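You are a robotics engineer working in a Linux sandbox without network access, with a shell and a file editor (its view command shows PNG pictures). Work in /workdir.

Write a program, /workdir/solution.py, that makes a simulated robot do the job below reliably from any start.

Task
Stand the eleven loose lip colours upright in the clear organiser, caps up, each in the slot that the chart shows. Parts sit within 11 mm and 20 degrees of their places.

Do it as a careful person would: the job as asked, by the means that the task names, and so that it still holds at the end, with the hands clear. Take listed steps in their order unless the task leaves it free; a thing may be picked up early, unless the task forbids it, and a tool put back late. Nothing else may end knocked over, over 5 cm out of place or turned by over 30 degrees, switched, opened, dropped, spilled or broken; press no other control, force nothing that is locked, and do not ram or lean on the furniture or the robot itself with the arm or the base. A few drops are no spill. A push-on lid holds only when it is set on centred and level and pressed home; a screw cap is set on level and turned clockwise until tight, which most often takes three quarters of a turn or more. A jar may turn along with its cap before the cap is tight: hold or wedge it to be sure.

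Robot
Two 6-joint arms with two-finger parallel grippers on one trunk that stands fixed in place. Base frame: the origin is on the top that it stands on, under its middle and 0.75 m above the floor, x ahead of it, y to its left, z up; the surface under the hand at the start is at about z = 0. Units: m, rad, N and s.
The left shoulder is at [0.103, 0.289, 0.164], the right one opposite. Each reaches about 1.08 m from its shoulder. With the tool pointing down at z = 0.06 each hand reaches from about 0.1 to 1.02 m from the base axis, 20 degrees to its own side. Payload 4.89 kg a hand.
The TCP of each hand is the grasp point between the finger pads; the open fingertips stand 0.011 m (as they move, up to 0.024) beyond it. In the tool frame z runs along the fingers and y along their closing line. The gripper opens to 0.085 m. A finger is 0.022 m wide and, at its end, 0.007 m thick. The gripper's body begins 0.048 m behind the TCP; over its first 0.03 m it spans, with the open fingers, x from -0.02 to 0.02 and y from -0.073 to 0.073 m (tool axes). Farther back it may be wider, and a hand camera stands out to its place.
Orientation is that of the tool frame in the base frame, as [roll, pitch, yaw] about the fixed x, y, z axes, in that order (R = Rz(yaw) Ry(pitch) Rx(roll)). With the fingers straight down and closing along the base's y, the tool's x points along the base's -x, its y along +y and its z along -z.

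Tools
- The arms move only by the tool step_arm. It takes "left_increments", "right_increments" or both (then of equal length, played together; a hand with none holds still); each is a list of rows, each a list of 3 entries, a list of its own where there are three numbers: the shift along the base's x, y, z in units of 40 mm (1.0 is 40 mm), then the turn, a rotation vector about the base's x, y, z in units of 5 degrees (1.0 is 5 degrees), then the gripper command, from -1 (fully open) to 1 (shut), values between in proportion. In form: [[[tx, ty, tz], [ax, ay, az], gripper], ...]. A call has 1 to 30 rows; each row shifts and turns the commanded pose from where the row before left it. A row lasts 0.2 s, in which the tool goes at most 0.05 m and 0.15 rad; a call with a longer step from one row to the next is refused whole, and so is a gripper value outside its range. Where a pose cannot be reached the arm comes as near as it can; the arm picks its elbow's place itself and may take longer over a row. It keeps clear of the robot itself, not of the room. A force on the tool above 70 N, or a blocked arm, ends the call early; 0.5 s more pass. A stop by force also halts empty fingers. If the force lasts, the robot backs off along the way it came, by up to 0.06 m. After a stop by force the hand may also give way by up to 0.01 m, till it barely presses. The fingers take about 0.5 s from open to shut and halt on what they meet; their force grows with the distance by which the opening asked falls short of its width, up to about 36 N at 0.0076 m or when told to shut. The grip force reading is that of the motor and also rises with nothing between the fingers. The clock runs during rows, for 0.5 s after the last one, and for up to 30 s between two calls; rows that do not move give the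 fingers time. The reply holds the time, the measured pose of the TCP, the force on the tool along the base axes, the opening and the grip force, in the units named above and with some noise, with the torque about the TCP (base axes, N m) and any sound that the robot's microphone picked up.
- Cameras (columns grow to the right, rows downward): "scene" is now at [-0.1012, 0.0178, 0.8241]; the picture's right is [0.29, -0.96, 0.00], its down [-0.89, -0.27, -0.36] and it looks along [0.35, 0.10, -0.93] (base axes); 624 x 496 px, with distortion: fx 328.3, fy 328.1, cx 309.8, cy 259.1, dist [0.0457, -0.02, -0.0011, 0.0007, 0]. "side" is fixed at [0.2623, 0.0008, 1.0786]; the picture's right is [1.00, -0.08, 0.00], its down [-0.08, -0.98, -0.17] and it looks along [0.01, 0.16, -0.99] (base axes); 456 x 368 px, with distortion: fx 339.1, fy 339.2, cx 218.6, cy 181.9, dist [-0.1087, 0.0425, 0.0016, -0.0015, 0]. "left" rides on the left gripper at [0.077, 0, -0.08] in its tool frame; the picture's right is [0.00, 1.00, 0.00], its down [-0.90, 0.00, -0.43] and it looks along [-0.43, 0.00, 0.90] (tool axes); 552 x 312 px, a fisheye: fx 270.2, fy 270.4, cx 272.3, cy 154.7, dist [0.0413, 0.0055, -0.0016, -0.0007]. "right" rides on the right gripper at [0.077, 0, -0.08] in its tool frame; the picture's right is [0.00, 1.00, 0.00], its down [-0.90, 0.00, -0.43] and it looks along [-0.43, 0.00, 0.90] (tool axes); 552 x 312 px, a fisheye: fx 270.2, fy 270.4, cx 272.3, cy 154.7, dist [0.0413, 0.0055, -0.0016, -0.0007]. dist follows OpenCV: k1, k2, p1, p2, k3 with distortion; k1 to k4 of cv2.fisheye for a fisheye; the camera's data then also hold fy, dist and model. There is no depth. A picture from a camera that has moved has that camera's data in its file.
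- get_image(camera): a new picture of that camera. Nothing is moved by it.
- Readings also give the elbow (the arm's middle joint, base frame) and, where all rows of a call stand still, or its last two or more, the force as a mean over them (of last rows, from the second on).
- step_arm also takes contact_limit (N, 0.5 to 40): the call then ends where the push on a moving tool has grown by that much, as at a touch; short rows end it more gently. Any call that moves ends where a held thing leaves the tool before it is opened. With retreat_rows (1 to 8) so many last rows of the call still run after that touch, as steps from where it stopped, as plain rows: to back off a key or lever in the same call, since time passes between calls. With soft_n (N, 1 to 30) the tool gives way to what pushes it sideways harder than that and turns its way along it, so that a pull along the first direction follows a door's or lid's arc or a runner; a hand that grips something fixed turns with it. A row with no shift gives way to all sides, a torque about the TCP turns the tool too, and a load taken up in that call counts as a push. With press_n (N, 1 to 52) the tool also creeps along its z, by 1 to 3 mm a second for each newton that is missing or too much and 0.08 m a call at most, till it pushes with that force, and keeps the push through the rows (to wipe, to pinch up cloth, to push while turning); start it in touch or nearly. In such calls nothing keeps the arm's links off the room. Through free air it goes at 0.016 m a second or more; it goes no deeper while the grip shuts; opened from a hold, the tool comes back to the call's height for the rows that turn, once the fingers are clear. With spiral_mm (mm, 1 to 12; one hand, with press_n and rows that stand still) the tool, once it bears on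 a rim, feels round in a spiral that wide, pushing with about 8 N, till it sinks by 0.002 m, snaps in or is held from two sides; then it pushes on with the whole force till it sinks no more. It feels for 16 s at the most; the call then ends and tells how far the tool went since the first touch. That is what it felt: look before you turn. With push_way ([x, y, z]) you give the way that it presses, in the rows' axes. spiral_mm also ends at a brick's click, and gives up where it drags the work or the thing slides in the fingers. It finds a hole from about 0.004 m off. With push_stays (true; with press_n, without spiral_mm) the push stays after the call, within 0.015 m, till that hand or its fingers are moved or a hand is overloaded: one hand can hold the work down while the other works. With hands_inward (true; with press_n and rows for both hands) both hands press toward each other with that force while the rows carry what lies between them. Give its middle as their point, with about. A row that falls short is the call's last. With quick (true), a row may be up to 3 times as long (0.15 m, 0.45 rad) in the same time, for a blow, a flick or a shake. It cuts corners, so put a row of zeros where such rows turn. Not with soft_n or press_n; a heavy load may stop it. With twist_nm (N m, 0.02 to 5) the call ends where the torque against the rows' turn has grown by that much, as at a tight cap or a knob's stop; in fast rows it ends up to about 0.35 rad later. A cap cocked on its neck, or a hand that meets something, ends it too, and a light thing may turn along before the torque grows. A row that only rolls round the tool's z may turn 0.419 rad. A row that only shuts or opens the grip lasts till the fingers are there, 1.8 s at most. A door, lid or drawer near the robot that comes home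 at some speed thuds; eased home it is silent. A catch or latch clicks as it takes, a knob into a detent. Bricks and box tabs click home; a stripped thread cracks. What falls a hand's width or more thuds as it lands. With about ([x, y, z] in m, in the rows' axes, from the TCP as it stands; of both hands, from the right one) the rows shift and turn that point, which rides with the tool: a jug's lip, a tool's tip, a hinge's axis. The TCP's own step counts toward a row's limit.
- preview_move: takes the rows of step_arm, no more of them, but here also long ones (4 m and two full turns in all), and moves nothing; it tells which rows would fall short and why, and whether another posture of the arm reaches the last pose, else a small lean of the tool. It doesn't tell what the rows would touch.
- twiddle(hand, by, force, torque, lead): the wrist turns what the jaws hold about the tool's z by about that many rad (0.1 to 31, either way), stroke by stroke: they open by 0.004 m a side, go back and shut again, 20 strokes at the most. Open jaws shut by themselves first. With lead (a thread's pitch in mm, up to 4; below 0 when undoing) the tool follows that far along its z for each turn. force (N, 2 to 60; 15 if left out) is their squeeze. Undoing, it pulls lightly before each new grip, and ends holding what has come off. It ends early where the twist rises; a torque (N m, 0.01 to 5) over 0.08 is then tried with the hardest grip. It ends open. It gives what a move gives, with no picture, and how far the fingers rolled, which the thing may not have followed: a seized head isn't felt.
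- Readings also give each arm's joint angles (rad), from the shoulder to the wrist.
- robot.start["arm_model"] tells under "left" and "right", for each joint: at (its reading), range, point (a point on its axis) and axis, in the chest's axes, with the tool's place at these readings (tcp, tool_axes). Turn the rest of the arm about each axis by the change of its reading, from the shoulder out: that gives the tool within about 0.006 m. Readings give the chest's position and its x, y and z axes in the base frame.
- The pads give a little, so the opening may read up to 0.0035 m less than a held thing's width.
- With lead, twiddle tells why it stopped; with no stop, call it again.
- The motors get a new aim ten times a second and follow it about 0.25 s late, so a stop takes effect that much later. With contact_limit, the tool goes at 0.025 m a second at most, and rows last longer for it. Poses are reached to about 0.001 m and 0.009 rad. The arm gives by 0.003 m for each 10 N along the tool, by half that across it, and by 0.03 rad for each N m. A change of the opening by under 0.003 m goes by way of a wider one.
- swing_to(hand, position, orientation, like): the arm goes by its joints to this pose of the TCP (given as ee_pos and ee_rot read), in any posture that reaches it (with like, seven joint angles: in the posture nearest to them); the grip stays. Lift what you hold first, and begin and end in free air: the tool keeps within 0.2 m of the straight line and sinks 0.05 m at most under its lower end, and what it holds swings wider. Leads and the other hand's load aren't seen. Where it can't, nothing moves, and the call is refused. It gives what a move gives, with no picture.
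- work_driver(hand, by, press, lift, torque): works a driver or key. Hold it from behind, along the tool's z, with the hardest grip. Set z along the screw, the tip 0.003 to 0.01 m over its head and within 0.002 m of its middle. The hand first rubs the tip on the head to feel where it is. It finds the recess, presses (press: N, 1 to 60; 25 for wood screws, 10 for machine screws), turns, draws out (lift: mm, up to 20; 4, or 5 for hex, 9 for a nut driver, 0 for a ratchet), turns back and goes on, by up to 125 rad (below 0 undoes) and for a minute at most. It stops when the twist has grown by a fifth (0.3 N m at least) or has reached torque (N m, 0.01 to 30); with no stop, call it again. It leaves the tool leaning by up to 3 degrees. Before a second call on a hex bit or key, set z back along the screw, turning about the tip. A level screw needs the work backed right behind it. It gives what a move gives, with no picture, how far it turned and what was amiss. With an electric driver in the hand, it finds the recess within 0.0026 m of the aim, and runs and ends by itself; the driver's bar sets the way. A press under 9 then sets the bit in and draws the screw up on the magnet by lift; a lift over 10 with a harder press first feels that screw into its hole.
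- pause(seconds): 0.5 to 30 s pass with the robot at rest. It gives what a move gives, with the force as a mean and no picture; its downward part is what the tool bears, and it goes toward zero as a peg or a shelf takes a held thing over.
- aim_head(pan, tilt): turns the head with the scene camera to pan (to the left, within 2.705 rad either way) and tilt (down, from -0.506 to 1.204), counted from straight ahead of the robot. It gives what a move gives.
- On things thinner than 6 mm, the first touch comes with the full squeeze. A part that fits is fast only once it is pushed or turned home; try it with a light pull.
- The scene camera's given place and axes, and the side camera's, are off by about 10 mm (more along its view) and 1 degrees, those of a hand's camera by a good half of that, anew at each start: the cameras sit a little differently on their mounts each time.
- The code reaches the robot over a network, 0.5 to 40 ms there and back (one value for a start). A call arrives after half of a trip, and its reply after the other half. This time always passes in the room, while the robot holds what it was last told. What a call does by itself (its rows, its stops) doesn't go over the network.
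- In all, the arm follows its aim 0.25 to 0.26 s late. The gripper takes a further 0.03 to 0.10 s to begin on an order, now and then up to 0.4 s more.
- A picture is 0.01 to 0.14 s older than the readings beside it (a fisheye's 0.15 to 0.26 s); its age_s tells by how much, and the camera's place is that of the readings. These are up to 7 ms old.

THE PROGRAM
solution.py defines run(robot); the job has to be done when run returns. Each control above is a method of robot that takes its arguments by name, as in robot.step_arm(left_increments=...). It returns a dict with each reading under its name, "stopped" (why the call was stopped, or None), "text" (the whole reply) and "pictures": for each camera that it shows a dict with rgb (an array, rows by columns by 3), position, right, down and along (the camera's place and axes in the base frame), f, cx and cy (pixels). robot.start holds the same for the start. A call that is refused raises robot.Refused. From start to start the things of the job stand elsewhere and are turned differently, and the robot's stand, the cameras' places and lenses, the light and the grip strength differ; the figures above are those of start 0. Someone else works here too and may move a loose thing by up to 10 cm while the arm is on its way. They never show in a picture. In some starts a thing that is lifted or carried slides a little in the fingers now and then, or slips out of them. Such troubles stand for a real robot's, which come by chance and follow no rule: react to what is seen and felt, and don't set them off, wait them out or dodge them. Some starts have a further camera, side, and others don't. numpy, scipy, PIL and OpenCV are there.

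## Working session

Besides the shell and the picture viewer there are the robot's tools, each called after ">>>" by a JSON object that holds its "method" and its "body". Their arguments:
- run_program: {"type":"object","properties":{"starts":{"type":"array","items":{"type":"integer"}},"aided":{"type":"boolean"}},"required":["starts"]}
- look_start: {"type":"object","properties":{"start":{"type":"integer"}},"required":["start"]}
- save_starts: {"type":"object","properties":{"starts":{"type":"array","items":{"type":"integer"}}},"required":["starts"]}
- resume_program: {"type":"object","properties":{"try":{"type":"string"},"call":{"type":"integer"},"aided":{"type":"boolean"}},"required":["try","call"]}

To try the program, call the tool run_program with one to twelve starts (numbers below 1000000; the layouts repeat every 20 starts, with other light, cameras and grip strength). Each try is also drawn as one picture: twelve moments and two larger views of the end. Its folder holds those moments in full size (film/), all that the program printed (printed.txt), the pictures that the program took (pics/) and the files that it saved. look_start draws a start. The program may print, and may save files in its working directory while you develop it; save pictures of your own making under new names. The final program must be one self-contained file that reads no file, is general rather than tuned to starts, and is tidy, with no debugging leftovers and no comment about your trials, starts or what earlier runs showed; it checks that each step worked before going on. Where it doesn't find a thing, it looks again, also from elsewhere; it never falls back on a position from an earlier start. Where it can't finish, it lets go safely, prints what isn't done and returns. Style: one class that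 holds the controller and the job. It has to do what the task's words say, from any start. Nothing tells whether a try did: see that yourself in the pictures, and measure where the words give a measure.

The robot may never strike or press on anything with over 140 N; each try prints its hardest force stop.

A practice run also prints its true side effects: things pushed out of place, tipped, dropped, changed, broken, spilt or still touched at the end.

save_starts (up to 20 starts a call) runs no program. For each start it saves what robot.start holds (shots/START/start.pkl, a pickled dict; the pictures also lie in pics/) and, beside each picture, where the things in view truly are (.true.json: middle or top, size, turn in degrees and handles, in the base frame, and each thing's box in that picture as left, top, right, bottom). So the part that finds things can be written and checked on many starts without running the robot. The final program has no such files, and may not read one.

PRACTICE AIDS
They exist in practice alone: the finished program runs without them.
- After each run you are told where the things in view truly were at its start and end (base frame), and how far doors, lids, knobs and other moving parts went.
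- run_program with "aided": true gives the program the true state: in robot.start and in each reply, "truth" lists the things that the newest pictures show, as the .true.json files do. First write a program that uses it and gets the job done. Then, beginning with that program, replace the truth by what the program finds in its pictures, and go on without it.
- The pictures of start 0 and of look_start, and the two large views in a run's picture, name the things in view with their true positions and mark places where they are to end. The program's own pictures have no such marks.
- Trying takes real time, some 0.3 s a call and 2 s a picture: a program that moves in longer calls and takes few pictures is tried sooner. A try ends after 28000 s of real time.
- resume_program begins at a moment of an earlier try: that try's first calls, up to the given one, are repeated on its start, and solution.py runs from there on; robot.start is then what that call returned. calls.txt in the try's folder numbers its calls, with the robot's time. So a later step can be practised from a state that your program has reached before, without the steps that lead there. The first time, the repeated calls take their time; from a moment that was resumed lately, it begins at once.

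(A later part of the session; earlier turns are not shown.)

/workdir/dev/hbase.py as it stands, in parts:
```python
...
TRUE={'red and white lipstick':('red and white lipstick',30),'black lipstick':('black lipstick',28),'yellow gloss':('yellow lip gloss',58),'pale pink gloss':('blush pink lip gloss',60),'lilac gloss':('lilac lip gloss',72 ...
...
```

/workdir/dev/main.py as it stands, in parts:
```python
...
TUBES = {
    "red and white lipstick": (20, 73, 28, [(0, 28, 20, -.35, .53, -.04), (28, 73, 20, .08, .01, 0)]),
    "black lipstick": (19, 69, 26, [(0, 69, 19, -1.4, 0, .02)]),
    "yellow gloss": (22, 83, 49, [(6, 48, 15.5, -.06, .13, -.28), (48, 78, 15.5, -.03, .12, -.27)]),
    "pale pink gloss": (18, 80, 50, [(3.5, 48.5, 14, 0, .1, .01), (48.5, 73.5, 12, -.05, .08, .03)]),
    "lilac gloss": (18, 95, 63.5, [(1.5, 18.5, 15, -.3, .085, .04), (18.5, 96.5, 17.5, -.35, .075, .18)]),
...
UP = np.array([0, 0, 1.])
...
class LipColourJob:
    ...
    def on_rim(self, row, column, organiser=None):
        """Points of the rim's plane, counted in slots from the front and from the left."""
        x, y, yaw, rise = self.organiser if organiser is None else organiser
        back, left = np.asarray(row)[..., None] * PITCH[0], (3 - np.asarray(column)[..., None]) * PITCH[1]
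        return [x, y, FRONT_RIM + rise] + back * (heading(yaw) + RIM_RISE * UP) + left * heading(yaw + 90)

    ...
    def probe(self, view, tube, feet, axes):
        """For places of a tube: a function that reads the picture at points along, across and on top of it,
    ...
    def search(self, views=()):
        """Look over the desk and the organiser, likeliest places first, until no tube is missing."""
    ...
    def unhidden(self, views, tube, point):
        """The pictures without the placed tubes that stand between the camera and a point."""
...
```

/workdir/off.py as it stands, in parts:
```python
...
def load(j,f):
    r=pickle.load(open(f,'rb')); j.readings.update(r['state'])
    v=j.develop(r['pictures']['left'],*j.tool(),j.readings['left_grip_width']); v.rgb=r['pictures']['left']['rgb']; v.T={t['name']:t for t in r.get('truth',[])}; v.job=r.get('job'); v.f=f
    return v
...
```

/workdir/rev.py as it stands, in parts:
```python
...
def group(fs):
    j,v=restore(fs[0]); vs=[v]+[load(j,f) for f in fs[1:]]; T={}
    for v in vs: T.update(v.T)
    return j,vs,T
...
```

```bash
cd /workdir && sed -n 760,1260p dev/main.py
```

```text
                standing = (origin + drop * (origin[2] - np.arange(low, high + .004, .003)[:, None])) * [1, 1, 0]
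                for feet, axes in ((lying, heading(turns)), (standing, np.tile(UP, (len(standing), 1)))):
                    best = self.rate([view], tube, feet, axes, .0025).argmax()
                    rough.append((feet[best], axes[best]))
        found = []
        if rough:
            feet, axes = np.array(rough).transpose(1, 0, 2)
            scores = self.rate(views, tube, feet, axes, .0025) * self.on_open_desk(feet + axes * tube.length / 2)
            while len(found) < 8 and scores.max() > .06:
                foot, axis = feet[scores.argmax()], axes[scores.argmax()]
                found.append(self.refine_on_desk(views, tube, foot, axis, steps=(.002, .001)))
                for foot, axis in ((foot, axis), (found[-1].foot, found[-1].axis)):
                    scores[(np.linalg.norm(feet - foot, axis=1) < .015) & (axes @ axis > .96)] = 0
        return sorted(found, key=lambda sighting: -sighting.score)

    def unobstructed(self, view):
        """The picture without the fingers and the organiser."""
        view = copy(view)
        self.mask_fingers(view)
        balls = [self.organiser_balls()] + [self.balls_of(tube) for tube in self.tubes if tube.placed]
        self.hide(view, np.vstack(balls)[:, :3])
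        return view

    @staticmethod
    def overlap(tube, place, other, other_place):
        """Whether two tubes would mostly fill the same space."""
        lines = [where.foot + np.linspace(which.radius, which.length - which.radius, 20)[:, None] * where.axis
                 for which, where in ((tube, place), (other, other_place))]
        apart = cdist(*lines)
        return min(np.median(apart.min(0)), np.median(apart.min(1))) < .6 * (tube.radius + other.radius)

    def is_gone(self, views, tube):
        in_sight = sum(self.match(view, tube, tube.foot[None], tube.axis[None], .001)[1][0] for view in views) > .4
        return in_sight and self.refine_on_desk(views, tube, tube.foot, tube.axis, steps=(.002, .001)).score < .25

    def identify(self, views, least, doubted=None):
        """Find the missing tubes in these pictures, those that are no longer where they were, and one in doubt."""
        views = [self.unobstructed(view) for view in views]
        loose = [tube for tube in self.tubes if not tube.placed]
        sought = [tube for tube in loose if tube.foot is None or tube is doubted or self.is_gone(views, tube)]
        known = [tube for tube in loose if not any(tube is other for other in sought)]
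        places, best = [], {}
        for row, tube in enumerate(sought):
            for seen in self.sightings(views, tube):
                ruled_out = any(np.linalg.norm(seen.middle - middle) < .015 for middle in tube.ruled_out)
                if seen.score < least + .2 * ruled_out or any(self.overlap(tube, seen, other, other) for other in known):
                    continue
                column = next((k for k, place in enumerate(places) if self.overlap(tube, seen, *place)), len(places))
                if column == len(places):
                    places.append((tube, seen))
                best.setdefault((row, column), seen)
        scores = np.zeros((len(sought), len(places)))
        for cell, seen in best.items():
            scores[cell] = seen.score
        if doubted:
            doubted.foot = None
        for cell in zip(*linear_sum_assignment(-scores)):
            if cell in best:
                sought[cell[0]].foot, sought[cell[0]].axis = best[cell].foot, best[cell].axis

    def missing(self):
        return [tube for tube in self.tubes if tube.foot is None]

    def search(self, views=()):
        """Look over the desk and the organiser, likeliest places first, until no tube is missing."""
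        views, self.headroom = list(views), HIGH_HEADROOM
        spots = sorted((np.r_[self.organiser[:2] + spot, 0] for spot in SEARCH_SPOTS),
                       key=lambda spot: np.linalg.norm(spot - self.tool()[0]))
        spots = [tube.last_seen * [1, 1, 0] for tube in self.missing() if tube.last_seen is not None] + spots
        try:
            for spot in spots:
                if self.missing() and self.is_near_organiser([spot], .04):
                    self.review()
                if not self.missing():
                    return
                view = self.look_at(spot, 0, -15, .27) or self.look_at(spot, 0, -35, .3)
                if view:
                    views.append(view)
                    self.identify(views, .3)
            self.identify(views, .22)
            for tube in self.missing():
                tube.ruled_out = []
        finally:
            self.headroom = LOW_HEADROOM

    # ------------------------------------------------------------------ looking over the organiser

    def unhidden(self, views, tube, point):
        """The pictures without the placed tubes that stand between the camera and a point."""
        views = [copy(view) for view in views]
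        for view in views:
            view.valid = view.valid.copy()
            for other in self.tubes:
                if other.placed and other is not tube and np.diff(cdist([other.foot[:2], point[:2]], [view.origin[:2]]).T) > 0:
                    self.hide(view, self.tube_balls(other.foot, other.axis, other.radius + .003, other.length)[:, :3])
        return views

    def refine_freely(self, views, tube, foot, axis, **options):
        side = unit(np.cross(axis, [.6, .5, .62]))
        sides = [side, np.cross(axis, side)]
        return self.refine(self.unhidden(views, tube, foot + axis * tube.length / 2), tube, foot, axis,
                           [axis] + sides, sides, **options)

    def review(self, doubted=None):
        pass

    def close_views(self, tube):
        """One picture from above for a lying tube; two from different sides for a standing one."""
        middle, views, sides = tube.foot + tube.axis * tube.length / 2, [], []
        if tube.axis[2] > .5:
            angles = [(yaw, tilt) for tilt in (45, 15) for yaw in (-40, 40, 0, 80, -80, 115, -125)]
        else:
            angles = [tuple(grip.pose[3:]) for grip in self.cap_grips(tube)[:1] + self.body_grips(tube)[:6]]
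            angles += [(0, -20), (-60, -40), (0, -45), (-120, 0)]
        for yaw, tilt in dict.fromkeys(angles):
            view = self.look_at(middle, yaw, tilt, .19) if all(abs(yaw - side) > 35 for side in sides) else None
            if view:
                views, sides = views + [view], sides + [yaw]
                if len(views) > (tube.axis[2] > .5):
                    break
        return views

    def inspect(self, tube):
        """Measure a tube from close by, following it if it has moved, and make sure which end is its cap."""
        if tube.last_seen is not None and self.is_near_organiser(self.balls_of(tube)[:, :3], .02):
            self.review(tube)
            if tube.foot is None:
                raise RuntimeError(f"the {tube.name} is not where it was")
            return
        for _ in range(3):
            middle, standing = tube.foot + tube.axis * tube.length / 2, tube.axis[2] > .5
            views = self.close_views(tube)
            if not views:
                raise RuntimeError(f"the {tube.name} cannot be seen from close by")
            self.identify(views, .3, doubted=tube)
            if tube.foot is None:
                tube.ruled_out.append(middle)
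                tube.last_seen = middle
                raise RuntimeError(f"the {tube.name} is not where it was")
            seen = self.refine_on_desk(views, tube, tube.foot, tube.axis)
            if seen.axis[2] < .5:
                turned = self.refine_on_desk(views, tube, seen.foot + tube.length * seen.axis, -seen.axis)
                if turned.score > .7 * seen.score:
                    seen = max(seen, turned, key=lambda place: self.seam_strength(views[0], tube, place))
            tube.foot, tube.axis = seen.foot, seen.axis
            if np.linalg.norm(seen.middle - middle) < .025 and (seen.axis[2] > .5) == standing:
                return
        raise RuntimeError(f"the {tube.name} does not keep still")

    # ------------------------------------------------------------------ gripping

    @staticmethod
    def cap_hold(tube):
        """A tube in the tool frame, at 45 degrees, with the pads' corners just below its top and past its axis."""
        axis, forward = unit(np.array([-1., 0, -1])), unit(np.array([-1., 0, 1]))
        foot = PAD_CORNER - min(.007, tube.radius - .001) * forward - (tube.length - .008) * axis
        return SimpleNamespace(tube=tube, foot=foot, axis=axis)

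    @staticmethod
    def body_hold(tube, share, tilt, way):
        """A lying tube in the tool frame, held at a share of its length with the fingertips just off the desk."""
        ahead, _, up = tool_axes(0, tilt)
        tip = np.array([PAD_HALF * np.sign(tilt), 0, PAD_TIP])
        foot = tip + (tube.radius - .0014) * up - share * tube.length * way * ahead
        return SimpleNamespace(tube=tube, foot=foot, axis=way * ahead)

    @staticmethod
    def pose_for(hold, foot, axis, yaw):
        """The pose at this yaw in which a held tube lies along the axis given."""
        tilt = np.degrees(np.arctan2(-hold.axis[0], -hold.axis[2]) - np.arctan2(axis @ heading(yaw), axis[2]))
        tilt, length = (tilt + 180) % 360 - 180, hold.tube.length
        return np.r_[foot + length * axis - tool_axes(yaw, tilt) @ (hold.foot + length * hold.axis), yaw, tilt]

    def lying_pose(self, hold, foot, axis):
        yaw = bearing(-np.sign(hold.axis[0]) * axis)
        return max((self.pose_for(hold, foot, axis, yaw + turn) for turn in (0, -360)),
                   key=lambda pose: self.reach(pose[None])[0])

    def best_grips(self, tube, poses, costs):
        """The grips for which the hand has room, the roomiest and cheapest first. The fingers open so far
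        that they halve the gap to the next thing."""
        balls = self.obstacles(but=tube)
        retreats = -.035 * tool_axes(poses[:, 3], poses[:, 4])[:, :, 2]
        if abs(tube.axis[2]) < .5:
            retreats[:] = .026 * UP
        room = np.min([self.room(poses + share * np.pad(retreats, ((0, 0), (0, 2))), 2 * tube.radius, balls)
                       for share in (0, .5, 1)], 0)
        order = np.argsort(costs + 3 * np.exp((.005 - room.clip(0)) / .0025))
        return [SimpleNamespace(pose=poses[k], retreat=retreats[k],
                                opening=2 * tube.radius + np.clip(room[k], GRIP_PLAY / 2, GRIP_PLAY))
                for k in order if room[k] > .0035]

    def cap_grips(self, tube):
        hold = self.cap_hold(tube)
        if tube.axis[2] > .5:
            yaws = np.arange(-195, 120, 15) + bearing(tube.axis) % 15
            yaws = yaws[np.abs(heading(yaws + 90) @ tube.axis) < .08]
            poses = np.array([self.pose_for(hold, tube.foot, tube.axis, yaw) for yaw in yaws])
            return self.best_grips(tube, poses, np.abs(yaws + 20) / 100 + np.exp(-self.reach(poses).clip(0) / .02))
        if not 30 < bearing(tube.axis) < 125:
            return []
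        return self.best_grips(tube, self.lying_pose(hold, tube.foot, tube.axis)[None], 0)

    def body_grips(self, tube):
        styles = list(product((.5, .35, .65, .2, .8, .08, .92, -.02, 1.02), (0, -20, 20, -40, 40, -54), (-1, 1)))
        poses = np.array([self.lying_pose(self.body_hold(tube, *style), tube.foot, tube.axis) for style in styles])
        costs = [3 * abs(share - .5) + (tilt / 45) ** 2 for share, tilt, _ in styles]
        return self.best_grips(tube, poses,
                               costs + np.abs(poses[:, 3] + 40) / 200 + np.exp(-self.reach(poses).clip(0) / .01))

    def take(self, tube, grips):
        """Take a tube with the first of these grips that the arm can get to; tells whether there was one."""
        for grip in grips[:8]:
            if self.travel(shifted(grip.pose, grip.retreat), then=[grip.pose]):
                break
        else:
            return False
        self.set_opening(grip.opening)
        target = grip.pose[:3]
        if not self.feel(target + .25 * grip.retreat, .005):
            self.feel(target, .003)
        if np.linalg.norm(target - self.tool()[0]) < .003:
            self.set_opening(0)
            if self.has(tube):
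                place, axes = self.tool()
                self.held = SimpleNamespace(tube=tube, foot=(tube.foot - place) @ axes * [1, 0, 1],
                                            axis=unit(tube.axis @ axes * [1, 0, 1]))
                tube.placed, tube.last_seen = False, None
                if not self.is_on_desk(tube):
                    self.slide((.04 * UP, .004))
                return True
            self.set_opening(grip.opening)
        self.slide((grip.retreat, CAREFUL))
        raise RuntimeError(f"the fingers did not get hold of the {tube.name}")

    def held_place(self):
        """The foot and the axis of the held tube in the base frame."""
        place, axes = self.tool()
        return place + axes @ self.held.foot, axes @ self.held.axis

    def let_go(self, play, retreat):
        tube, self.held = self.held.tube, None
        self.set_opening(2 * tube.radius + play)
        self.slide((.5 * retreat, .005), (.5 * retreat, CAREFUL))

    def lay_down(self):
        """Lay the held tube on a free part of the desk, turned so that its cap can be taken."""
        tube, balls = self.held.tube, self.obstacles()
        places = [(np.r_[self.organiser[:2] + spot, tube.radius] - tube.length / 2 * heading(turn), heading(turn))
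                  for spot, turn in product(STAGES, (75, 90, 55))]
        poses = [self.lying_pose(self.held, *place) for place in places]
        opening = 2 * tube.radius + GRIP_PLAY
        here = self.room(poses, opening, balls, self.held)
        then = self.room([self.lying_pose(self.cap_hold(tube), *place) for place in places], opening, balls)
        order = np.argsort(-np.minimum(here, .02) - np.minimum(then, .012), kind="stable")
        for k in [k for k in order if here[k] > .004][:8]:
            if self.travel(shifted(poses[k], .03 * UP), then=[poses[k]]):
                break
        else:
            raise RuntimeError(f"there is no place to lay the {tube.name} down")
        if not self.feel(poses[k][:3] + .004 * UP, .004):
            self.slide((-.007 * UP, FEELING), contact_limit=TOUCH_FORCE)
        tube.foot, tube.axis = places[k]
        self.let_go(GRIP_PLAY, .03 * UP)

    def roll_clear(self, tube):
        """Roll a lying tube under the shut fingertips, away from what keeps the hand from gripping it."""
        balls, middle = self.obstacles(but=tube), tube.foot + tube.length / 2 * tube.axis
        way = max((np.cross(UP, tube.axis), np.cross(tube.axis, UP)), key=lambda way: np.sum(
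            np.minimum(cdist([middle + .03 * way], balls[:, :3] * [1, 1, 0]), .09)))
        self.set_opening(0)
        for stroke, tilt, share in product((.016, .011, .007, .004), (0, 12, 22), (.5, .3, .7, .12, .88)):
            for yaw, lean in ((bearing(-way), tilt), (bearing(way), -tilt)):
                yaw = (yaw + 220) % 360 - 220
                down = tool_axes(yaw, lean)[:, 2]
                along = unit(way - down * (way @ down))
                touch = tube.foot + share * tube.length * tube.axis - tube.radius * down
                start = np.r_[touch + (PAD_HALF - .002 - stroke) * along - PAD_TIP * down, yaw, lean]
                path = [shifted(start, shift) for shift in (-.02 * down, 0, stroke * (way + along))]
                if self.room(path, 0, balls).min() > .0015 and self.travel(path[0], then=path[1:]):
                    if self.feel(start[:3] + .003 * down, FEELING):
                        self.slide((stroke * (way + along), .002), press_n=TOUCH_FORCE + 1)
                        tube.foot = tube.foot + stroke * way
                    self.slide((-.02 * down, .005))
                    return
        raise RuntimeError(f"the fingers have no room at the {tube.name}")

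    # ------------------------------------------------------------------ filling the slots

    def seats(self, hold):
        return np.array([self.pose_for(hold, self.slot_floor(hold.tube.slot), UP, yaw) for yaw in SEAT_YAWS])

    def seat_room(self, seats, tube, balls):
        """The room that the hand has at each seat, on its way down to it and as it lets go and backs off."""
        back = -tool_axes(seats[:, 3], seats[:, 4])[:, :, 2]
        shifts = [0 * back] + [way * length for way in (back, 0 * back + UP) for length in (.012, .03)]
        poses = np.vstack([seats + np.pad(shift, ((0, 0), (0, 2))) for shift in shifts])
        return self.room(poses, 2 * tube.radius + RELEASE_PLAY, balls).reshape(len(shifts), -1).min(0)

    def measure_seats(self):
        """For each tube and each yaw of the hand: the room at its seat beside each other tube, and with none."""
        filled = [self.tube_balls(self.slot_floor(tube.slot), UP, tube.radius, tube.length) for tube in self.tubes]
        self.seat_rooms = []
        for tube in self.tubes:
            seats = self.seats(self.cap_hold(tube))
            rooms = np.array([self.seat_room(seats, tube, balls) for balls in filled + [self.fixed_balls()]])
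            rooms[-1, self.reach(seats) < .025] = -.01
            self.seat_rooms.append(rooms)

    def next_tube(self):
        """The first in the order that leaves the fingers most room between the slots, and in which few tubes
        have to be carried past or over others. One that has given trouble waits, unless its slot would get
        closed in."""
        placed = frozenset(k for k, tube in enumerate(self.tubes) if tube.placed)
        waiting = {k for k, tube in enumerate(self.tubes) if not tube.placed and tube.failures < MOST_FAILURES}
        in_the_way = np.zeros((len(self.tubes),) * 2)
        for (k, tube), (i, other) in product(enumerate(self.tubes), repeat=2):
            if tube.foot is not None and other.foot is not None and i != k:
                standing = other.axis[2] > .5
                in_the_way[k, i] = (.1 + .2 * standing) * (other.foot[1] > tube.foot[1] - .15 * standing)

        def cost(k, done):
            room = self.seat_rooms[k][[*done, -1]].min(0).max()
            row, column = self.tubes[k].slot
            behind = any(self.tubes[i].slot == (row - 1, column) for i in done)
            return np.exp(-room / .002) + .3 * behind + in_the_way[k, list(waiting - done)].sum() + least(done | {k})

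        @lru_cache(maxsize=None)
        def least(done):
            return min((cost(k, done) for k in waiting - done), default=0)

        def rank(k):
            tube = self.tubes[k]
            urgent = tube.foot is None or not self.is_on_desk(tube)
            return cost(k, placed) + max(tube.failures - 1, 0) - urgent * (tube.failures < 3) * 9

        first = min(waiting, key=rank, default=None)
        return None if first is None else self.tubes[first]

    def entries(self):
        """Ways into the held tube's slot, best first: a pose in the open, one over the slot, and the seat."""
        tube, balls = self.held.tube, self.obstacles()
        seats = self.seats(self.held)
        room = self.seat_room(seats, tube, balls)
        rise = self.on_rim(tube.slot[0] + 1, 0)[2] + .005 - SLOT_FLOORS[tube.slot[0]]
        cost = np.exp(-room.clip(-.01) / .003) + .3 * np.exp(-self.reach(seats).clip(0) / .02)
        for k in [k for k in np.argsort(cost + np.abs(SEAT_YAWS + 20) / 2000) if room[k] > -.001][:8]:
            over = shifted(seats[k], rise * UP)
            shifts = [.04 * heading(way) for way in (180, 135, -135, 90, -90)] + list(np.arange(1, 8)[:, None] * .015 * UP)
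            for shift in shifts:
                way = self.subdivide([shifted(over, shift), over], .004, 4)
                gaps = self.room(way, 2 * tube.radius, balls, self.held)
                if gaps[0] > .008 and gaps.min() > min(gaps[-1], .004) - .001:
                    yield way[0], over, seats[k], room[k]
                    break

    def tcp_for(self, foot):
        """Where the TCP has to go for the held tube's foot to be at a point."""
        return self.tool()[0] + foot - self.held_place()[0]

    def lower_into_slot(self):
        """Feel the held tube down to its slot's floor; where it meets a wall, try a little to the side."""
        slot = self.held.tube.slot
        floor, front, back = self.slot_floor(slot), self.on_rim(slot[0], 0)[2], self.on_rim(slot[0] + 1, 0)[2]
        aim, sideways = floor * [1, 1, 0], iter((1, -2, 3, -4, 2, 0, 0))
        allowed = max(.0004, (SLOT_WIDTH / 2 - self.held.tube.radius) / 5)
        for _ in range(7):
            for _ in range(4):
                if np.linalg.norm((self.held_place()[0] - aim)[:2]) < allowed:
                    break
                self.slide((aim + (back + .004) * UP - self.held_place()[0], CAREFUL))
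            for height, step in ((back - .003, .002), (front - .003, .002), (floor[2] + .003, .003), (-.006, FEELING)):
                if self.feel(self.tcp_for(aim + height * UP), step):
                    break
            height = self.held_place()[0][2]
            if height < front - .006:
                return
            self.slide(((back + .004 - height) * UP, .005))
            if front + .002 < height < back - .002:
                aim = aim + .0012 * next(sideways) * heading(self.organiser[2] + 90)
            else:
                aim = aim + .0012 * np.sign(front + back - 2 * height) * heading(self.organiser[2])
        raise RuntimeError(f"the {self.held.tube.name} does not go into its slot")

    def insert(self):
        tube = self.held.tube
        for gate, over, seat, room in self.entries():
            if self.travel(gate, then=[over, seat]):
                break
        else:
            raise RuntimeError(f"there is no way to the slot of the {tube.name}")
        self.check_hold(self.look())
        self.move([over], CAREFUL)
        self.lower_into_slot()
        tube.foot, tube.axis, tube.placed = self.slot_floor(tube.slot), UP, True
        self.let_go(RELEASE_PLAY + 2 * np.clip(room - .002, 0, .004), -.05 * self.tool()[1][:, 2])
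        self.check_slot(self.look(), tube)

    def check_hold(self, view):
        pass

    def check_slot(self, view, tube):
        pass

    # ------------------------------------------------------------------ the job

    def clear_the_view(self):
        """Draw both hands back from the desk and swing the right arm round behind the robot."""
        for hand in ("right", "left"):
            path = [np.array([.36, self.pose(hand)[1], .4, 0, 0])]
            if hand == "right":
                path += list(np.array([[.36, -.42, .36, 0, 0], [.27, -.68, .33, -30, 0], [.06, -.75, .3, -60, 0],
                                       [-.15, -.71, .3, -90, 0], [-.38, -.7, .3, -90, 0]]))
            self.move(path, hand=hand)

    def take_stock(self):
        """Find the organiser, read the chart and find the loose tubes."""
        views = []
        for y in (.17, -.03, -.23):
            self.move([np.array([.28, y, .23, 0, -12])])
            views.append(self.look())
        views.append(self.locate_organiser(views))
        self.read_chart()
        views += filter(None, [self.look_at(np.r_[self.organiser[:2] + SEARCH_SPOTS[3], 0], 0, -5, .3)])
        self.identify(views, .25)
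        self.search(views)
        self.measure_seats()

    def put_away(self, tube):
        for _ in range(8):
            self.opening["left"] = 2 * tube.radius + GRIP_PLAY
            self.inspect(tube)
            if tube.placed:
                return
            if self.take(tube, self.cap_grips(tube)):
                return self.insert()
            if self.take(tube, self.body_grips(tube)):
                self.lay_down()
            elif abs(tube.axis[2]) < 1e-6:
                self.roll_clear(tube)
            else:
                break
        raise RuntimeError(f"the fingers have no room at the {tube.name}")

    def run(self):
        self.clear_the_view()
        self.take_stock()
        while tube := self.next_tube():
            try:
                if self.held:
                    self.lay_down()
                if self.missing():
                    self.search()
                if tube.foot is None:
                    raise RuntimeError(f"the {tube.name} was not found")
                if not tube.placed:
                    self.put_away(tube)
            except RuntimeError as trouble:
                print("Trouble:", trouble)
                tube.failures += 1


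def run(robot):
    LipColourJob(robot).run()
```

```bash
cd /workdir && cat dev/hbase.py dev/hrun.py dev/hdrop.py && cat rev.py off.py ed.py lg.sh lg2.sh && ls runs | tail -30 && nproc
```

```text
# ======================= DEBUG HARNESS =======================
import pickle, time
TRUE={'red and white lipstick':('red and white lipstick',30),'black lipstick':('black lipstick',28),'yellow gloss':('yellow lip gloss',58),'pale pink gloss':('blush pink lip gloss',60),'lilac gloss':('lilac lip gloss',72),'grey gloss':('grey lip gloss',44),'rose gloss':('rose lip gloss',70),'mauve gloss':('spare mauve lip gloss',73),'coral gloss':('coral lip gloss',69),'nude gloss':('slim nude lip gloss',84),'cherry gloss':('spare cherry lip gloss',73)}
def true_rod(T,name):
    n,bl=TRUE[name]; t=T.get(n)
    if t is None: return None
    w=T.get(n+' wand') or T.get(n+' cap'); c=np.array(t['centre']); tl=np.radians(t['tilt'])
    if abs(t['tilt']-90)<=1.5:
        u=heading(t['yaw']-90.)
        if w is not None: d=unit((np.array(w['centre'])-c)*[1,1,0]); u=u if u@d>.99 else d
    elif t['tilt']<=1: u=UP
    elif w is not None:
        d=unit(np.array(w['centre'])-c); u=unit(d*[1,1,0])*np.sin(tl)+UP*np.cos(tl)
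    else: u=heading(t['yaw']-90.)*np.sin(tl)+UP*np.cos(tl)
    return c-u*bl/2e3,u
class Spy:
    def __init__(s,robot): s.r=robot; s.start=robot.start; s.Refused=robot.Refused; s.T={}; s.fresh={}; s.last=None; s.log=open('log.txt','w',buffering=1); s.np=0; s.n=0
    def __getattr__(s,k):
        f=getattr(s.r,k)
        def g(**a):
            r=f(**a); s.last=r; s.n+=1
            if k=='get_image':
                s.fresh={t['name']:t for t in r.get('truth',[])}; s.T.update(s.fresh)
            if k=='preview_move':
                s.np+=1
                if 'short' in r['text']: print('   preview',r['text'][:150],file=s.log)
            elif r.get('stopped') or 'heard' in r['text'] or 'short by' in r['text']: print('   stop',s.n,r['left_ee_pos'],r['left_contact_force'],(r.get('stopped') or '')[:110],[l for l in r['text'].split('\n') if 'heard' in l or 'short by' in l],file=s.log)
            return r
        return g
class Debug(LipColourJob):
    def __init__(s,robot):
        super().__init__(Spy(robot)); s.n=0; s.tag='x'; s.t0=time.time()
    def say(s,*a): print('%4d %6.1f %4.0f'%(s.robot.n,s.readings['clock'],time.time()-s.t0),*a,file=s.robot.log)
    def look(s):
        v=super().look(); s.n+=1; import sys
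        who=[sys._getframe(i).f_code.co_name for i in (1,2)]; who=who[1] if who[0]=='look_at' else who[0]
        r=dict(s.robot.last); r['state']={k:x for k,x in s.readings.items() if k not in('pictures','text','truth','arm_model')}
        r['job']=dict(mount=s.mount,organiser=s.organiser,chart=s.chart,tint=s.desk_tint,tubes={t.name:(t.foot,t.axis,t.placed,t.slot) for t in s.tubes},held=s.held and (s.held.tube.name,s.held.foot,s.held.axis))
        pickle.dump(r,open(f'{s.n:03d}_{s.tag}_{who}.pkl','wb')); s.say('look',s.n,who,np.round(s.pose(),3).tolist()); return v
    def fit_organiser(s,views):
        r=super().fit_organiser(views); s.say('organiser %.2f'%r[0],np.round(r[1],4),np.round(r[2][:3]*1e3,1),np.round(np.degrees(r[2][3:]),2)); return r
    def find_chart(s,view):
        r=super().find_chart(view); s.say('chart %.2f'%r[0],np.round(r[1],4),s.robot.T.get('lip colour chart',{}).get('centre')); return r
import traceback
def err(job,tube,foot=None,axis=None):
    t=true_rod(job.robot.fresh,tube.name)
    if t is None: return 'no truth'
    if foot is None: foot,axis=tube.foot,tube.axis
    if foot is None: return 'missing; true %s %s'%(np.round(t[0],3),np.round(t[1],2))
    return 'err foot %s top %s'%(np.round((foot-t[0])*1e3,1),np.round((foot+axis*tube.length-t[0]-t[1]*tube.length)*1e3,1))
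class Run(Debug):
    def inspect(s,tube):
        s.tag=tube.name.split()[0]
        try: super().inspect(tube)
        finally: s.say('inspect',tube.name,None if tube.foot is None else (np.round(tube.foot,3),np.round(tube.axis,2)),err(s,tube))
    def take(s,tube,poses):
        s.say('take',tube.name,len(poses)); r=super().take(tube,poses)
        s.say('  took',r,np.round(s.pose(),3).tolist(),'w %.4f'%s.readings['left_grip_width']); return r
    def lay_down(s):
        super().lay_down(); s.say('  laid',np.round(s.pose(),3).tolist())
    def lower_into_slot(s):
        try: super().lower_into_slot()
        finally:
            if s.held:
                f,a=s.held_place(); s.say('  lowered',np.round(s.pose(),3).tolist(),'foot off',np.round((f-s.slot_floor(s.held.tube.slot))*1e3,1),'axis',np.round(a,3),'F',s.readings['left_contact_force'])
    def check_hold(s,*a):
        if s.held: s.say('  hold before',err(s,s.held.tube,*s.held_place()))
        r=super().check_hold(*a)
        if s.held: s.say('  hold after',r,err(s,s.held.tube,*s.held_place()))
        return r
    def check_slot(s,view,tube):
        s.say('  placed',tube.name,err(s,tube)); return super().check_slot(view,tube)
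    def measure_seats(s):
        super().measure_seats()
        for t in s.tubes:
            tr=true_rod(s.robot.T,t.name); s.say('   ',t.name,t.slot,None if t.foot is None or tr is None else np.round((t.foot-tr[0])*1e3,1))
    def search(s,*a):
        if s.missing(): s.say('search',[t.name for t in s.missing()]); s.tag='search'
        m=s.missing(); super().search(*a)
        for t in m: s.say('  found',t.name,None if t.foot is None else (np.round(t.foot,3),np.round(t.axis,2)),err(s,t))
        if s.missing():
            s.lost=getattr(s,'lost',0)+1
            if s.lost>1: raise ValueError('lost')
    def route(s,goal,then=()):
        r=super().route(goal,then)
        if not r: s.say('   no route',np.round(goal,3).tolist())
        return r
    def put_away(s,tube):
        pickle.dump({k:v for k,v in s.__dict__.items() if k not in('robot','readings')},open('state_%d.pk'%s.robot.n,'wb'))
        try: super().put_away(tube)
        except RuntimeError as e:
            s.say('TROUBLE',e); s.troubles=getattr(s,'troubles',0)+1
            if s.troubles>9: raise ValueError('giving up')
            raise
def run(robot):
    j=Run(robot)
    try: j.run()
    except Exception: j.say(traceback.format_exc()); print(traceback.format_exc()[-600:])
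    j.say('end; previews',j.robot.np); print('clock',j.readings['clock'],'real',round(time.time()-j.t0))
import random,zlib
VIEWS=[(0,-5,.26),(-50,28,.21),(-25,15,.21),(0,42,.21),(25,15,.21),(50,28,.21)]
class Drop(Run):
    TRUTH=True
    def __init__(s,robot):
        super().__init__(robot); s.rng=random.Random(zlib.crc32(robot.start['pictures']['left']['rgb'].tobytes())); s.plan=None; s.done=set(); s.troubles=-20; s.lost=-3; s.nrev=0
    def review(s,doubted=None):
        s.nrev+=1; tag,s.tag=s.tag,'rev%02d'%s.nrev; s.say('review',doubted and doubted.name)
        if not s.TRUTH:
            try: return super().review(doubted)
            finally:
                s.tag=tag
                for t in s.tubes:
                    tr=true_rod(s.robot.T,t.name)
                    if t.foot is None or not s.is_on_desk(t) or t is doubted or t.last_seen is not None:
                        if not t.placed or tr[1][2]<.99: s.say('   ',t.name,t.placed,np.round(tr[0],3),np.round(tr[1],2),None if t.foot is None else np.round(np.r_[t.foot-tr[0],t.foot+t.axis*t.length-tr[0]-tr[1]*t.length]*1e3,1))
        T={}
        for yaw,tilt,d in VIEWS:
            v=s.look_at(s.on_rim(1.2,3),yaw,tilt,d)
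            if v: T.update(s.robot.fresh)
        s.tag=tag
        for t in s.tubes:
            r=true_rod(T,t.name)
            if r is None or (s.held and s.held.tube is t): continue
            foot,axis=r
            if not(t.placed or t is doubted or t.foot is None or not s.is_on_desk(t)): continue
            if not s.is_near_organiser([foot,foot+axis*t.length],.04): 
                if t.placed or t is doubted: t.foot=None; t.placed=False; t.last_seen=foot
                continue
            was=t.placed
            t.placed=bool(axis[2]>np.cos(np.radians(12)) and np.linalg.norm(foot-s.slot_floor(t.slot))<.011)
            if abs(axis[2])<.03 and abs(foot[2]-t.radius)<.003: axis=unit(axis*[1,1,0]); foot[2]=t.radius
            if axis[2]>.999 and foot[2]<.002: axis=UP; foot[2]=0
            t.foot,t.axis=foot,axis
            if not(was and t.placed) or axis[2]<.999: s.say('   truth',t.name,t.placed,'foot-O',np.round(foot-np.r_[s.organiser[:2],0],3),np.round(axis,2),'slot off',np.round((foot-s.slot_floor(t.slot))*1e3))
    def spill(s,rows,k):
        t=s.held.tube; s.plan=None; s.say('INDUCED',t.name,k,len(rows))
        s.opening['left']=2*t.radius+.008; g=s.grip_command('left')
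        rows=rows[:k]+[[r[0],r[1],g] for r in rows[k:k+2]]+[[[0,0,0],[0,0,0],g]]*2
        s.play(rows)
    def move(s,path,step=BRISK,hand='left'):
        if s.plan and s.held:
            rows=s.rows(path,step,7,hand)
            if s.plan=='route' and step==BRISK: return s.spill(rows,max(len(rows)-s.rng.randint(1,6),0))
            if s.plan=='gate' and step==CAREFUL: return s.spill(rows,s.rng.randint(0,len(rows)))
            if s.plan=='body':
                P=s.subdivide([s.pose()]+list(path),step,7); d=np.linalg.norm((P[:,:3]-s.on_rim(0,3))[:,:2],axis=1)
                if d.min()<.1: return s.spill(rows,int(np.clip(d.argmin()+s.rng.randint(-3,1),0,len(rows))))
        super().move(path,step,hand)
    def feel(s,point,step):
        if s.plan=='low' and s.held:
            s.spill([[[0,0,-.05],[0,0,0],s.grip_command('left')]]*8,s.rng.randint(0,7))
        return super().feel(point,step)
    def insert(s):
        n=s.held.tube.name
        if n not in s.done:
            s.done.add(n)
            if s.rng.random()<.55: s.plan=s.rng.choice(['route','gate','gate','gate','low'])
        try: super().insert()
        finally: s.plan=None
    def lay_down(s):
        n=s.held.tube.name+'b'
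        if n not in s.done:
            s.done.add(n)
            if s.rng.random()<.25: s.plan='body'
            elif n[:4] in('nude','lila') and s.rng.random()<.4:
                t=s.held.tube; c,a=s.rng.choice([((-.014,0),90),((-.014,0),90),((.04,.093),180)])
                for h in np.arange(.005,.15,.01):
                    p=s.lying_pose(s.held,np.r_[s.organiser[:2]+c,t.radius+h]-heading(a)*t.length/2,heading(a))
                    if s.room([p],2*t.radius+.01,s.obstacles(),s.held)[0]>.002:
                        if s.travel(p): s.say('wall',h); s.spill([],0)
                        break
        try: super().lay_down()
        finally: s.plan=None
    def roll_clear(s,tube):
        s.say('ROLL',tube.name,np.round(tube.foot,3),np.round(tube.axis,2)); super().roll_clear(tube); s.say('  rolled',np.round(tube.foot,3),np.round(s.pose(),3).tolist())
def run(robot):
    j=Drop(robot)
    try: j.run(); j.review()
    except Exception: j.say(traceback.format_exc()); print(traceback.format_exc()[-600:])
    j.say('end; previews',j.robot.np); print('clock',j.readings['clock'],'real',round(time.time()-j.t0))
from off import *
import os
def groups(pat='022_*'):
    G={}
    for f in sorted(glob.glob(f'/workdir/runs/{pat}/*_rev[0-9]*.pkl')):
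        G.setdefault((f.split('/')[-2],f.split('_')[-2]),[]).append(f)
    return G
def group(fs):
    j,v=restore(fs[0]); vs=[v]+[load(j,f) for f in fs[1:]]; T={}
    for v in vs: T.update(v.T)
    return j,vs,T
def terr(T,t,foot,axis):
    n,bl=TRUE[t.name]; x=T.get(n)
    if x is None: return None
    return np.linalg.norm(foot+axis*bl/2e3-x['centre'])*1e3,np.degrees(np.arccos(np.clip(axis[2],-1,1)))-x['tilt']
def distinct(pat='022_*'):
    """groups whose true state differs from the one before"""
    out=[];last=None
    for k,fs in groups(pat).items():
        T={}
        for f in fs: T.update({t['name']:t for t in pickle.load(open(f,'rb'))['truth']})
        s={n:np.array(T[n]['centre']) for n,_ in TRUE.values() if n in T}
        if last is None or any(n in last and np.linalg.norm(s[n]-last[n])>.004 for n in s): out.append((k,fs))
        last=s
    return out
import sys,pickle,glob,time,re
src=open('/workdir/dev/main.py').read()
hb=open('/workdir/dev/hbase.py').read()
exec(src); exec(hb[:hb.index('class Spy')])
NS=SimpleNamespace
START=pickle.load(open('/workdir/shots/0/start.pkl','rb'))
def job(cls=None):
    return (cls or LipColourJob)(NS(start=START))
def load(j,f):
    r=pickle.load(open(f,'rb')); j.readings.update(r['state'])
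    v=j.develop(r['pictures']['left'],*j.tool(),j.readings['left_grip_width']); v.rgb=r['pictures']['left']['rgb']; v.T={t['name']:t for t in r.get('truth',[])}; v.job=r.get('job'); v.f=f
    return v
def files(d,pat=''): return sorted(glob.glob(f'{d}/*{pat}*.pkl'))
GOOD=sorted(glob.glob('/workdir/runs/014_*')+glob.glob('/workdir/runs/015_*'))
CAL=pickle.load(open('/workdir/tmp/cal2.pk','rb'))
def ready(d,cls=None):
    j=job(cls); d=d if d.startswith('/') else '/workdir/'+d
    if d in CAL: j.organiser,j.mount,j.desk_tint=CAL[d]
    return j
import json
SLOTS=dict(zip(TUBES,[(0,5),(0,0),(0,2),(0,1),(1,5),(1,4),(1,3),(1,2),(1,1),(1,0),(0,4)]))
def layout(n,cls=None):
    T={}
    for f in glob.glob(f'/workdir/shots/{n}/pics/*.true.json'):
        x=json.load(open(f)); x=x if isinstance(x,list) else x.get('things',x)
        for t in x: T[t['name']]=t
    j=job(cls); j.T=T; j.headroom=LOW_HEADROOM
    for t in j.tubes:
        r=true_rod(T,t.name); t.slot=SLOTS[t.name]
        if r: t.foot,t.axis=r
    return j
def truth_job(n,cls=None):
    j=layout(n,cls); m=np.mean([t.foot+t.axis*t.length/2 for t in j.tubes if t.axis[2]<.5],0)
    j.m=m; return j
    
def truth_job(n,cls=None):
    j=layout(n,cls); m=np.mean([t.foot+t.axis*t.length/2 for t in j.tubes if t.axis[2]<.5],0)
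    o=np.array([.3363,-.0653])+.05*np.round((m[:2]-[.234,.017])/.05)
    j.organiser=np.r_[o,.5,0]; j.chart=np.r_[o+[.125,.184],0,0]; return j
def restore(f,cls=None):
    """job as it was at a look, and that view"""
    j=job(cls); J=pickle.load(open(f,'rb'))['job']
    j.mount,j.organiser,j.chart,j.desk_tint=J['mount'],J['organiser'],J['chart'],J['tint']; j.headroom=LOW_HEADROOM
    for t in j.tubes: t.foot,t.axis,t.placed,t.slot=J['tubes'][t.name]
    j.by={t.name.split()[0]:t for t in j.tubes}
    if J['held']: j.held=NS(tube=j.by[J['held'][0].split()[0]],foot=J['held'][1],axis=J['held'][2])
    return j,load(j,f)
def show(views,out,cols=2,scale=1.5,mask=False):
    ims=[]
    for v in views:
        im=v.rgb.astype(np.float32); im=im*(150/np.median(im))
        if mask: im=im*(.5+.5*v.valid[...,None])
        im=cv2.resize(np.clip(im,0,255).astype(np.uint8),None,fx=scale,fy=scale,interpolation=cv2.INTER_CUBIC)
        for pts,col in getattr(v,'marks',[]):
            for p in pts: cv2.circle(im,tuple(int(x) for x in (p+.5)*scale),1,col,-1)
        if getattr(v,'crop',None) is not None: x0,y0,x1,y1=[int(c*scale) for c in v.crop]; im=im[y0:y1,x0:x1].copy()
        cv2.putText(im,getattr(v,'label',v.f.split('/')[-1]),(4,14),0,.45,(255,255,0),1); ims.append(im)
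    while len(ims)%cols: ims.append(ims[0]*0)
    cv2.imwrite(out,np.vstack([np.hstack(ims[i:i+cols]) for i in range(0,len(ims),cols)])[...,::-1])
"""tiny editing helper: replace methods of dev/main.py by name"""
import re
P='/workdir/dev/main.py'
def span(s,name):
    m=re.search(r'^(    @\w+\n)?    def %s\('%name,s,re.M); assert m,name
    e=re.compile(r'^(    @|    def |    # -----|def )',re.M).search(s,m.end()); return m.start(),e.start()
def put(name,text):
    s=open(P).read(); a,b=span(s,name); t=text.strip('\n')
    open(P,'w').write(s[:a]+(t+'\n\n'+('\n' if s[b:].startswith('def ') else '') if t else '')+s[b:])
def after(name,text):
    s=open(P).read(); a,b=span(s,name); open(P,'w').write(s[:b]+text.strip('\n')+'\n\n'+s[b:])
def sub(old,new):
    s=open(P).read(); assert s.count(old)==1,(s.count(old),old); open(P,'w').write(s.replace(old,new))
#!/bin/bash
grep -v '^   preview' runs/$1/log.txt | grep -v ' look \|hold before\| take \|took False' | cut -c1-210 | sed 's/stopped in row/row/; s/(left hand): the force on the tool changed by as much as was asked.*/touch/; s/array//g; s/  */ /g; s/, /,/g'
#!/bin/bash
grep 'INDUCED\|truth\|TROUBLE\|ROLL\|rolled\|found\|wall\|left the tool\|Error' runs/$1/log.txt | grep -v 'left the fingers\|no truth' | cut -c1-5,18-200 | sed 's/stopped in row.*/SLIP/; s/array//g; s/  */ /g; s/, /,/g; s/ gloss//; s/ lipstick//; s/foot-O//; s/\[ /[/g; s/0\./\./g; s/ \]/]/g; s/the fingers //' | awk '{k=$0; sub(/^ *[0-9]+/,"",k); if(!(k in s) || k ~ /TROUBLE/) print; s[k]=1}'
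015_start27
015_start28
015_start29
015_start30
016_start0
016_start1
017_start1
018_start1
019_start1
020_start1
020_start12
020_start16
021_start0
021_start11
021_start2
021_start3
021_start4
021_start5
021_start6
021_start7
021_start8
021_start9
022_start0
022_start10
022_start12
022_start13
022_start14
022_start15
022_start17
022_start18
2
```

```bash
cd /workdir && cat > tmp/a1.py <<'E'
from rev import *
D=pickle.load(open('tmp/D.pk','rb'))
print(len(D), D[0][0], len(D[0][1]))
acc={}
for k,fs in D[::2]:
    j,vs,T=group(fs)
    for t in j.tubes:
        x=T.get(TRUE[t.name][0])
        if x is None or x['tilt']>2 or not t.placed: continue
        foot=np.array(x['centre'])-UP*TRUE[t.name][1]/2e3
        us=j.unhidden(vs,t,foot+UP*t.length/2)
        for vi,v in enumerate(us):
            read,facing,dist=j.probe(v,t,foot[None],UP[None])
            if abs(facing[0])>.9: continue
            for bi,(lo,hi,w,*tone) in enumerate(t.bands):
                al=np.linspace(lo+.003,hi-.003,8)[None,:,None]; ac=np.array([-.25,0,.25])*w
                to,va=read(al,ac,np.sqrt(w*w/4-ac**2))
                for a in range(8):
                    if va[0,a].min()>.99:
                        inside=al[0,a,0]+foot[2]<j.on_rim(t.slot[0]+.3,0)[2]
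                        acc.setdefault((t.name,bi,inside),[]).append(to[0,a].mean(0))
for key in sorted(acc):
    a=np.array(acc[key]); print(key,len(a),'table',TUBES[key[0]][3][key[1]][3:],'med',np.round(np.median(a,0),2),'iqr',np.round(np.percentile(a,84,0)/2-np.percentile(a,16,0)/2,2))
E
PYTHONPATH=. python tmp/a1.py
```

```text
Traceback (most recent call last):
  File "/workdir/tmp/a1.py", line 1, in <module>
    from rev import *
  File "/workdir/rev.py", line 1, in <module>
    from off import *
  File "/workdir/off.py", line 4, in <module>
    exec(src); exec(hb[:hb.index('class Spy')])
    ~~~~^^^^^
  File "<string>", line 17, in <module>
ModuleNotFoundError: No module named 'cv2'
```

```bash
cd /workdir && for d in runs/02[012]_*; do python - "$d" <<'E'
import sys,re
d=sys.argv[1]
try: L=open(d+'/log.txt').read().split('\n')
except: sys.exit()
out=[];last=None;ind=False
for l in L:
    if 'took True' in l: last=l; ind=False
    if 'INDUCED' in l: ind=True
    if 'left the fingers' in l and not ind:
        m=re.search(r'\[(.*)\]',last); p=[float(x) for x in m.group(1).split(',')]
        out.append(('cap' if p[4]<-44 and p[4]>-46 else 'body',l.split()[5],prev))
    if l.startswith('   stop'):
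        m=re.search(r'\[(.*?)\]',l); prev=[round(float(x),2) for x in m.group(1).split(',')]
print(d[5:],out)
E
done
```

```text
021_start0 [('body', 'yellow', [0.28, 0.28, 0.08]), ('body', 'pale', [0.32, 0.06, 0.06])]
021_start11 []
021_start2 [('cap', 'yellow', [0.38, 0.08, 0.12])]
021_start3 [('cap', 'rose', [0.29, 0.06, 0.14]), ('body', 'lilac', [0.22, 0.07, 0.06])]
021_start4 []
021_start5 [('cap', 'coral', [0.39, 0.07, 0.19])]
021_start6 []
021_start7 [('body', 'pale', [0.33, -0.05, 0.14]), ('body', 'coral', [0.28, -0.04, 0.06]), ('body', 'lilac', [0.28, 0.01, 0.05])]
021_start8 [('body', 'lilac', [0.24, -0.28, 0.1])]
021_start9 [('body', 'pale', [0.36, 0.02, 0.1]), ('body', 'lilac', [0.29, 0.02, 0.08])]
022_start0 [('body', 'rose', [0.37, 0.18, 0.06])]
022_start10 [('body', 'yellow', [0.32, 0.18, 0.03])]
022_start12 []
022_start13 [('body', 'mauve', [0.37, 0.07, 0.06]), ('body', 'yellow', [0.39, 0.07, 0.05])]
022_start14 [('body', 'coral', [0.29, -0.15, 0.12])]
022_start15 [('cap', 'black', [0.37, 0.14, 0.09])]
022_start17 []
022_start18 []Traceback (most recent call last):
  File "<stdin>", line 13, in <module>
ValueError: could not convert string to float: ''
Traceback (most recent call last):
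  File "<stdin>", line 13, in <module>
ValueError: could not convert string to float: ''
Traceback (most recent call last):
  File "<stdin>", line 13, in <module>
ValueError: could not convert string to float: ''
```

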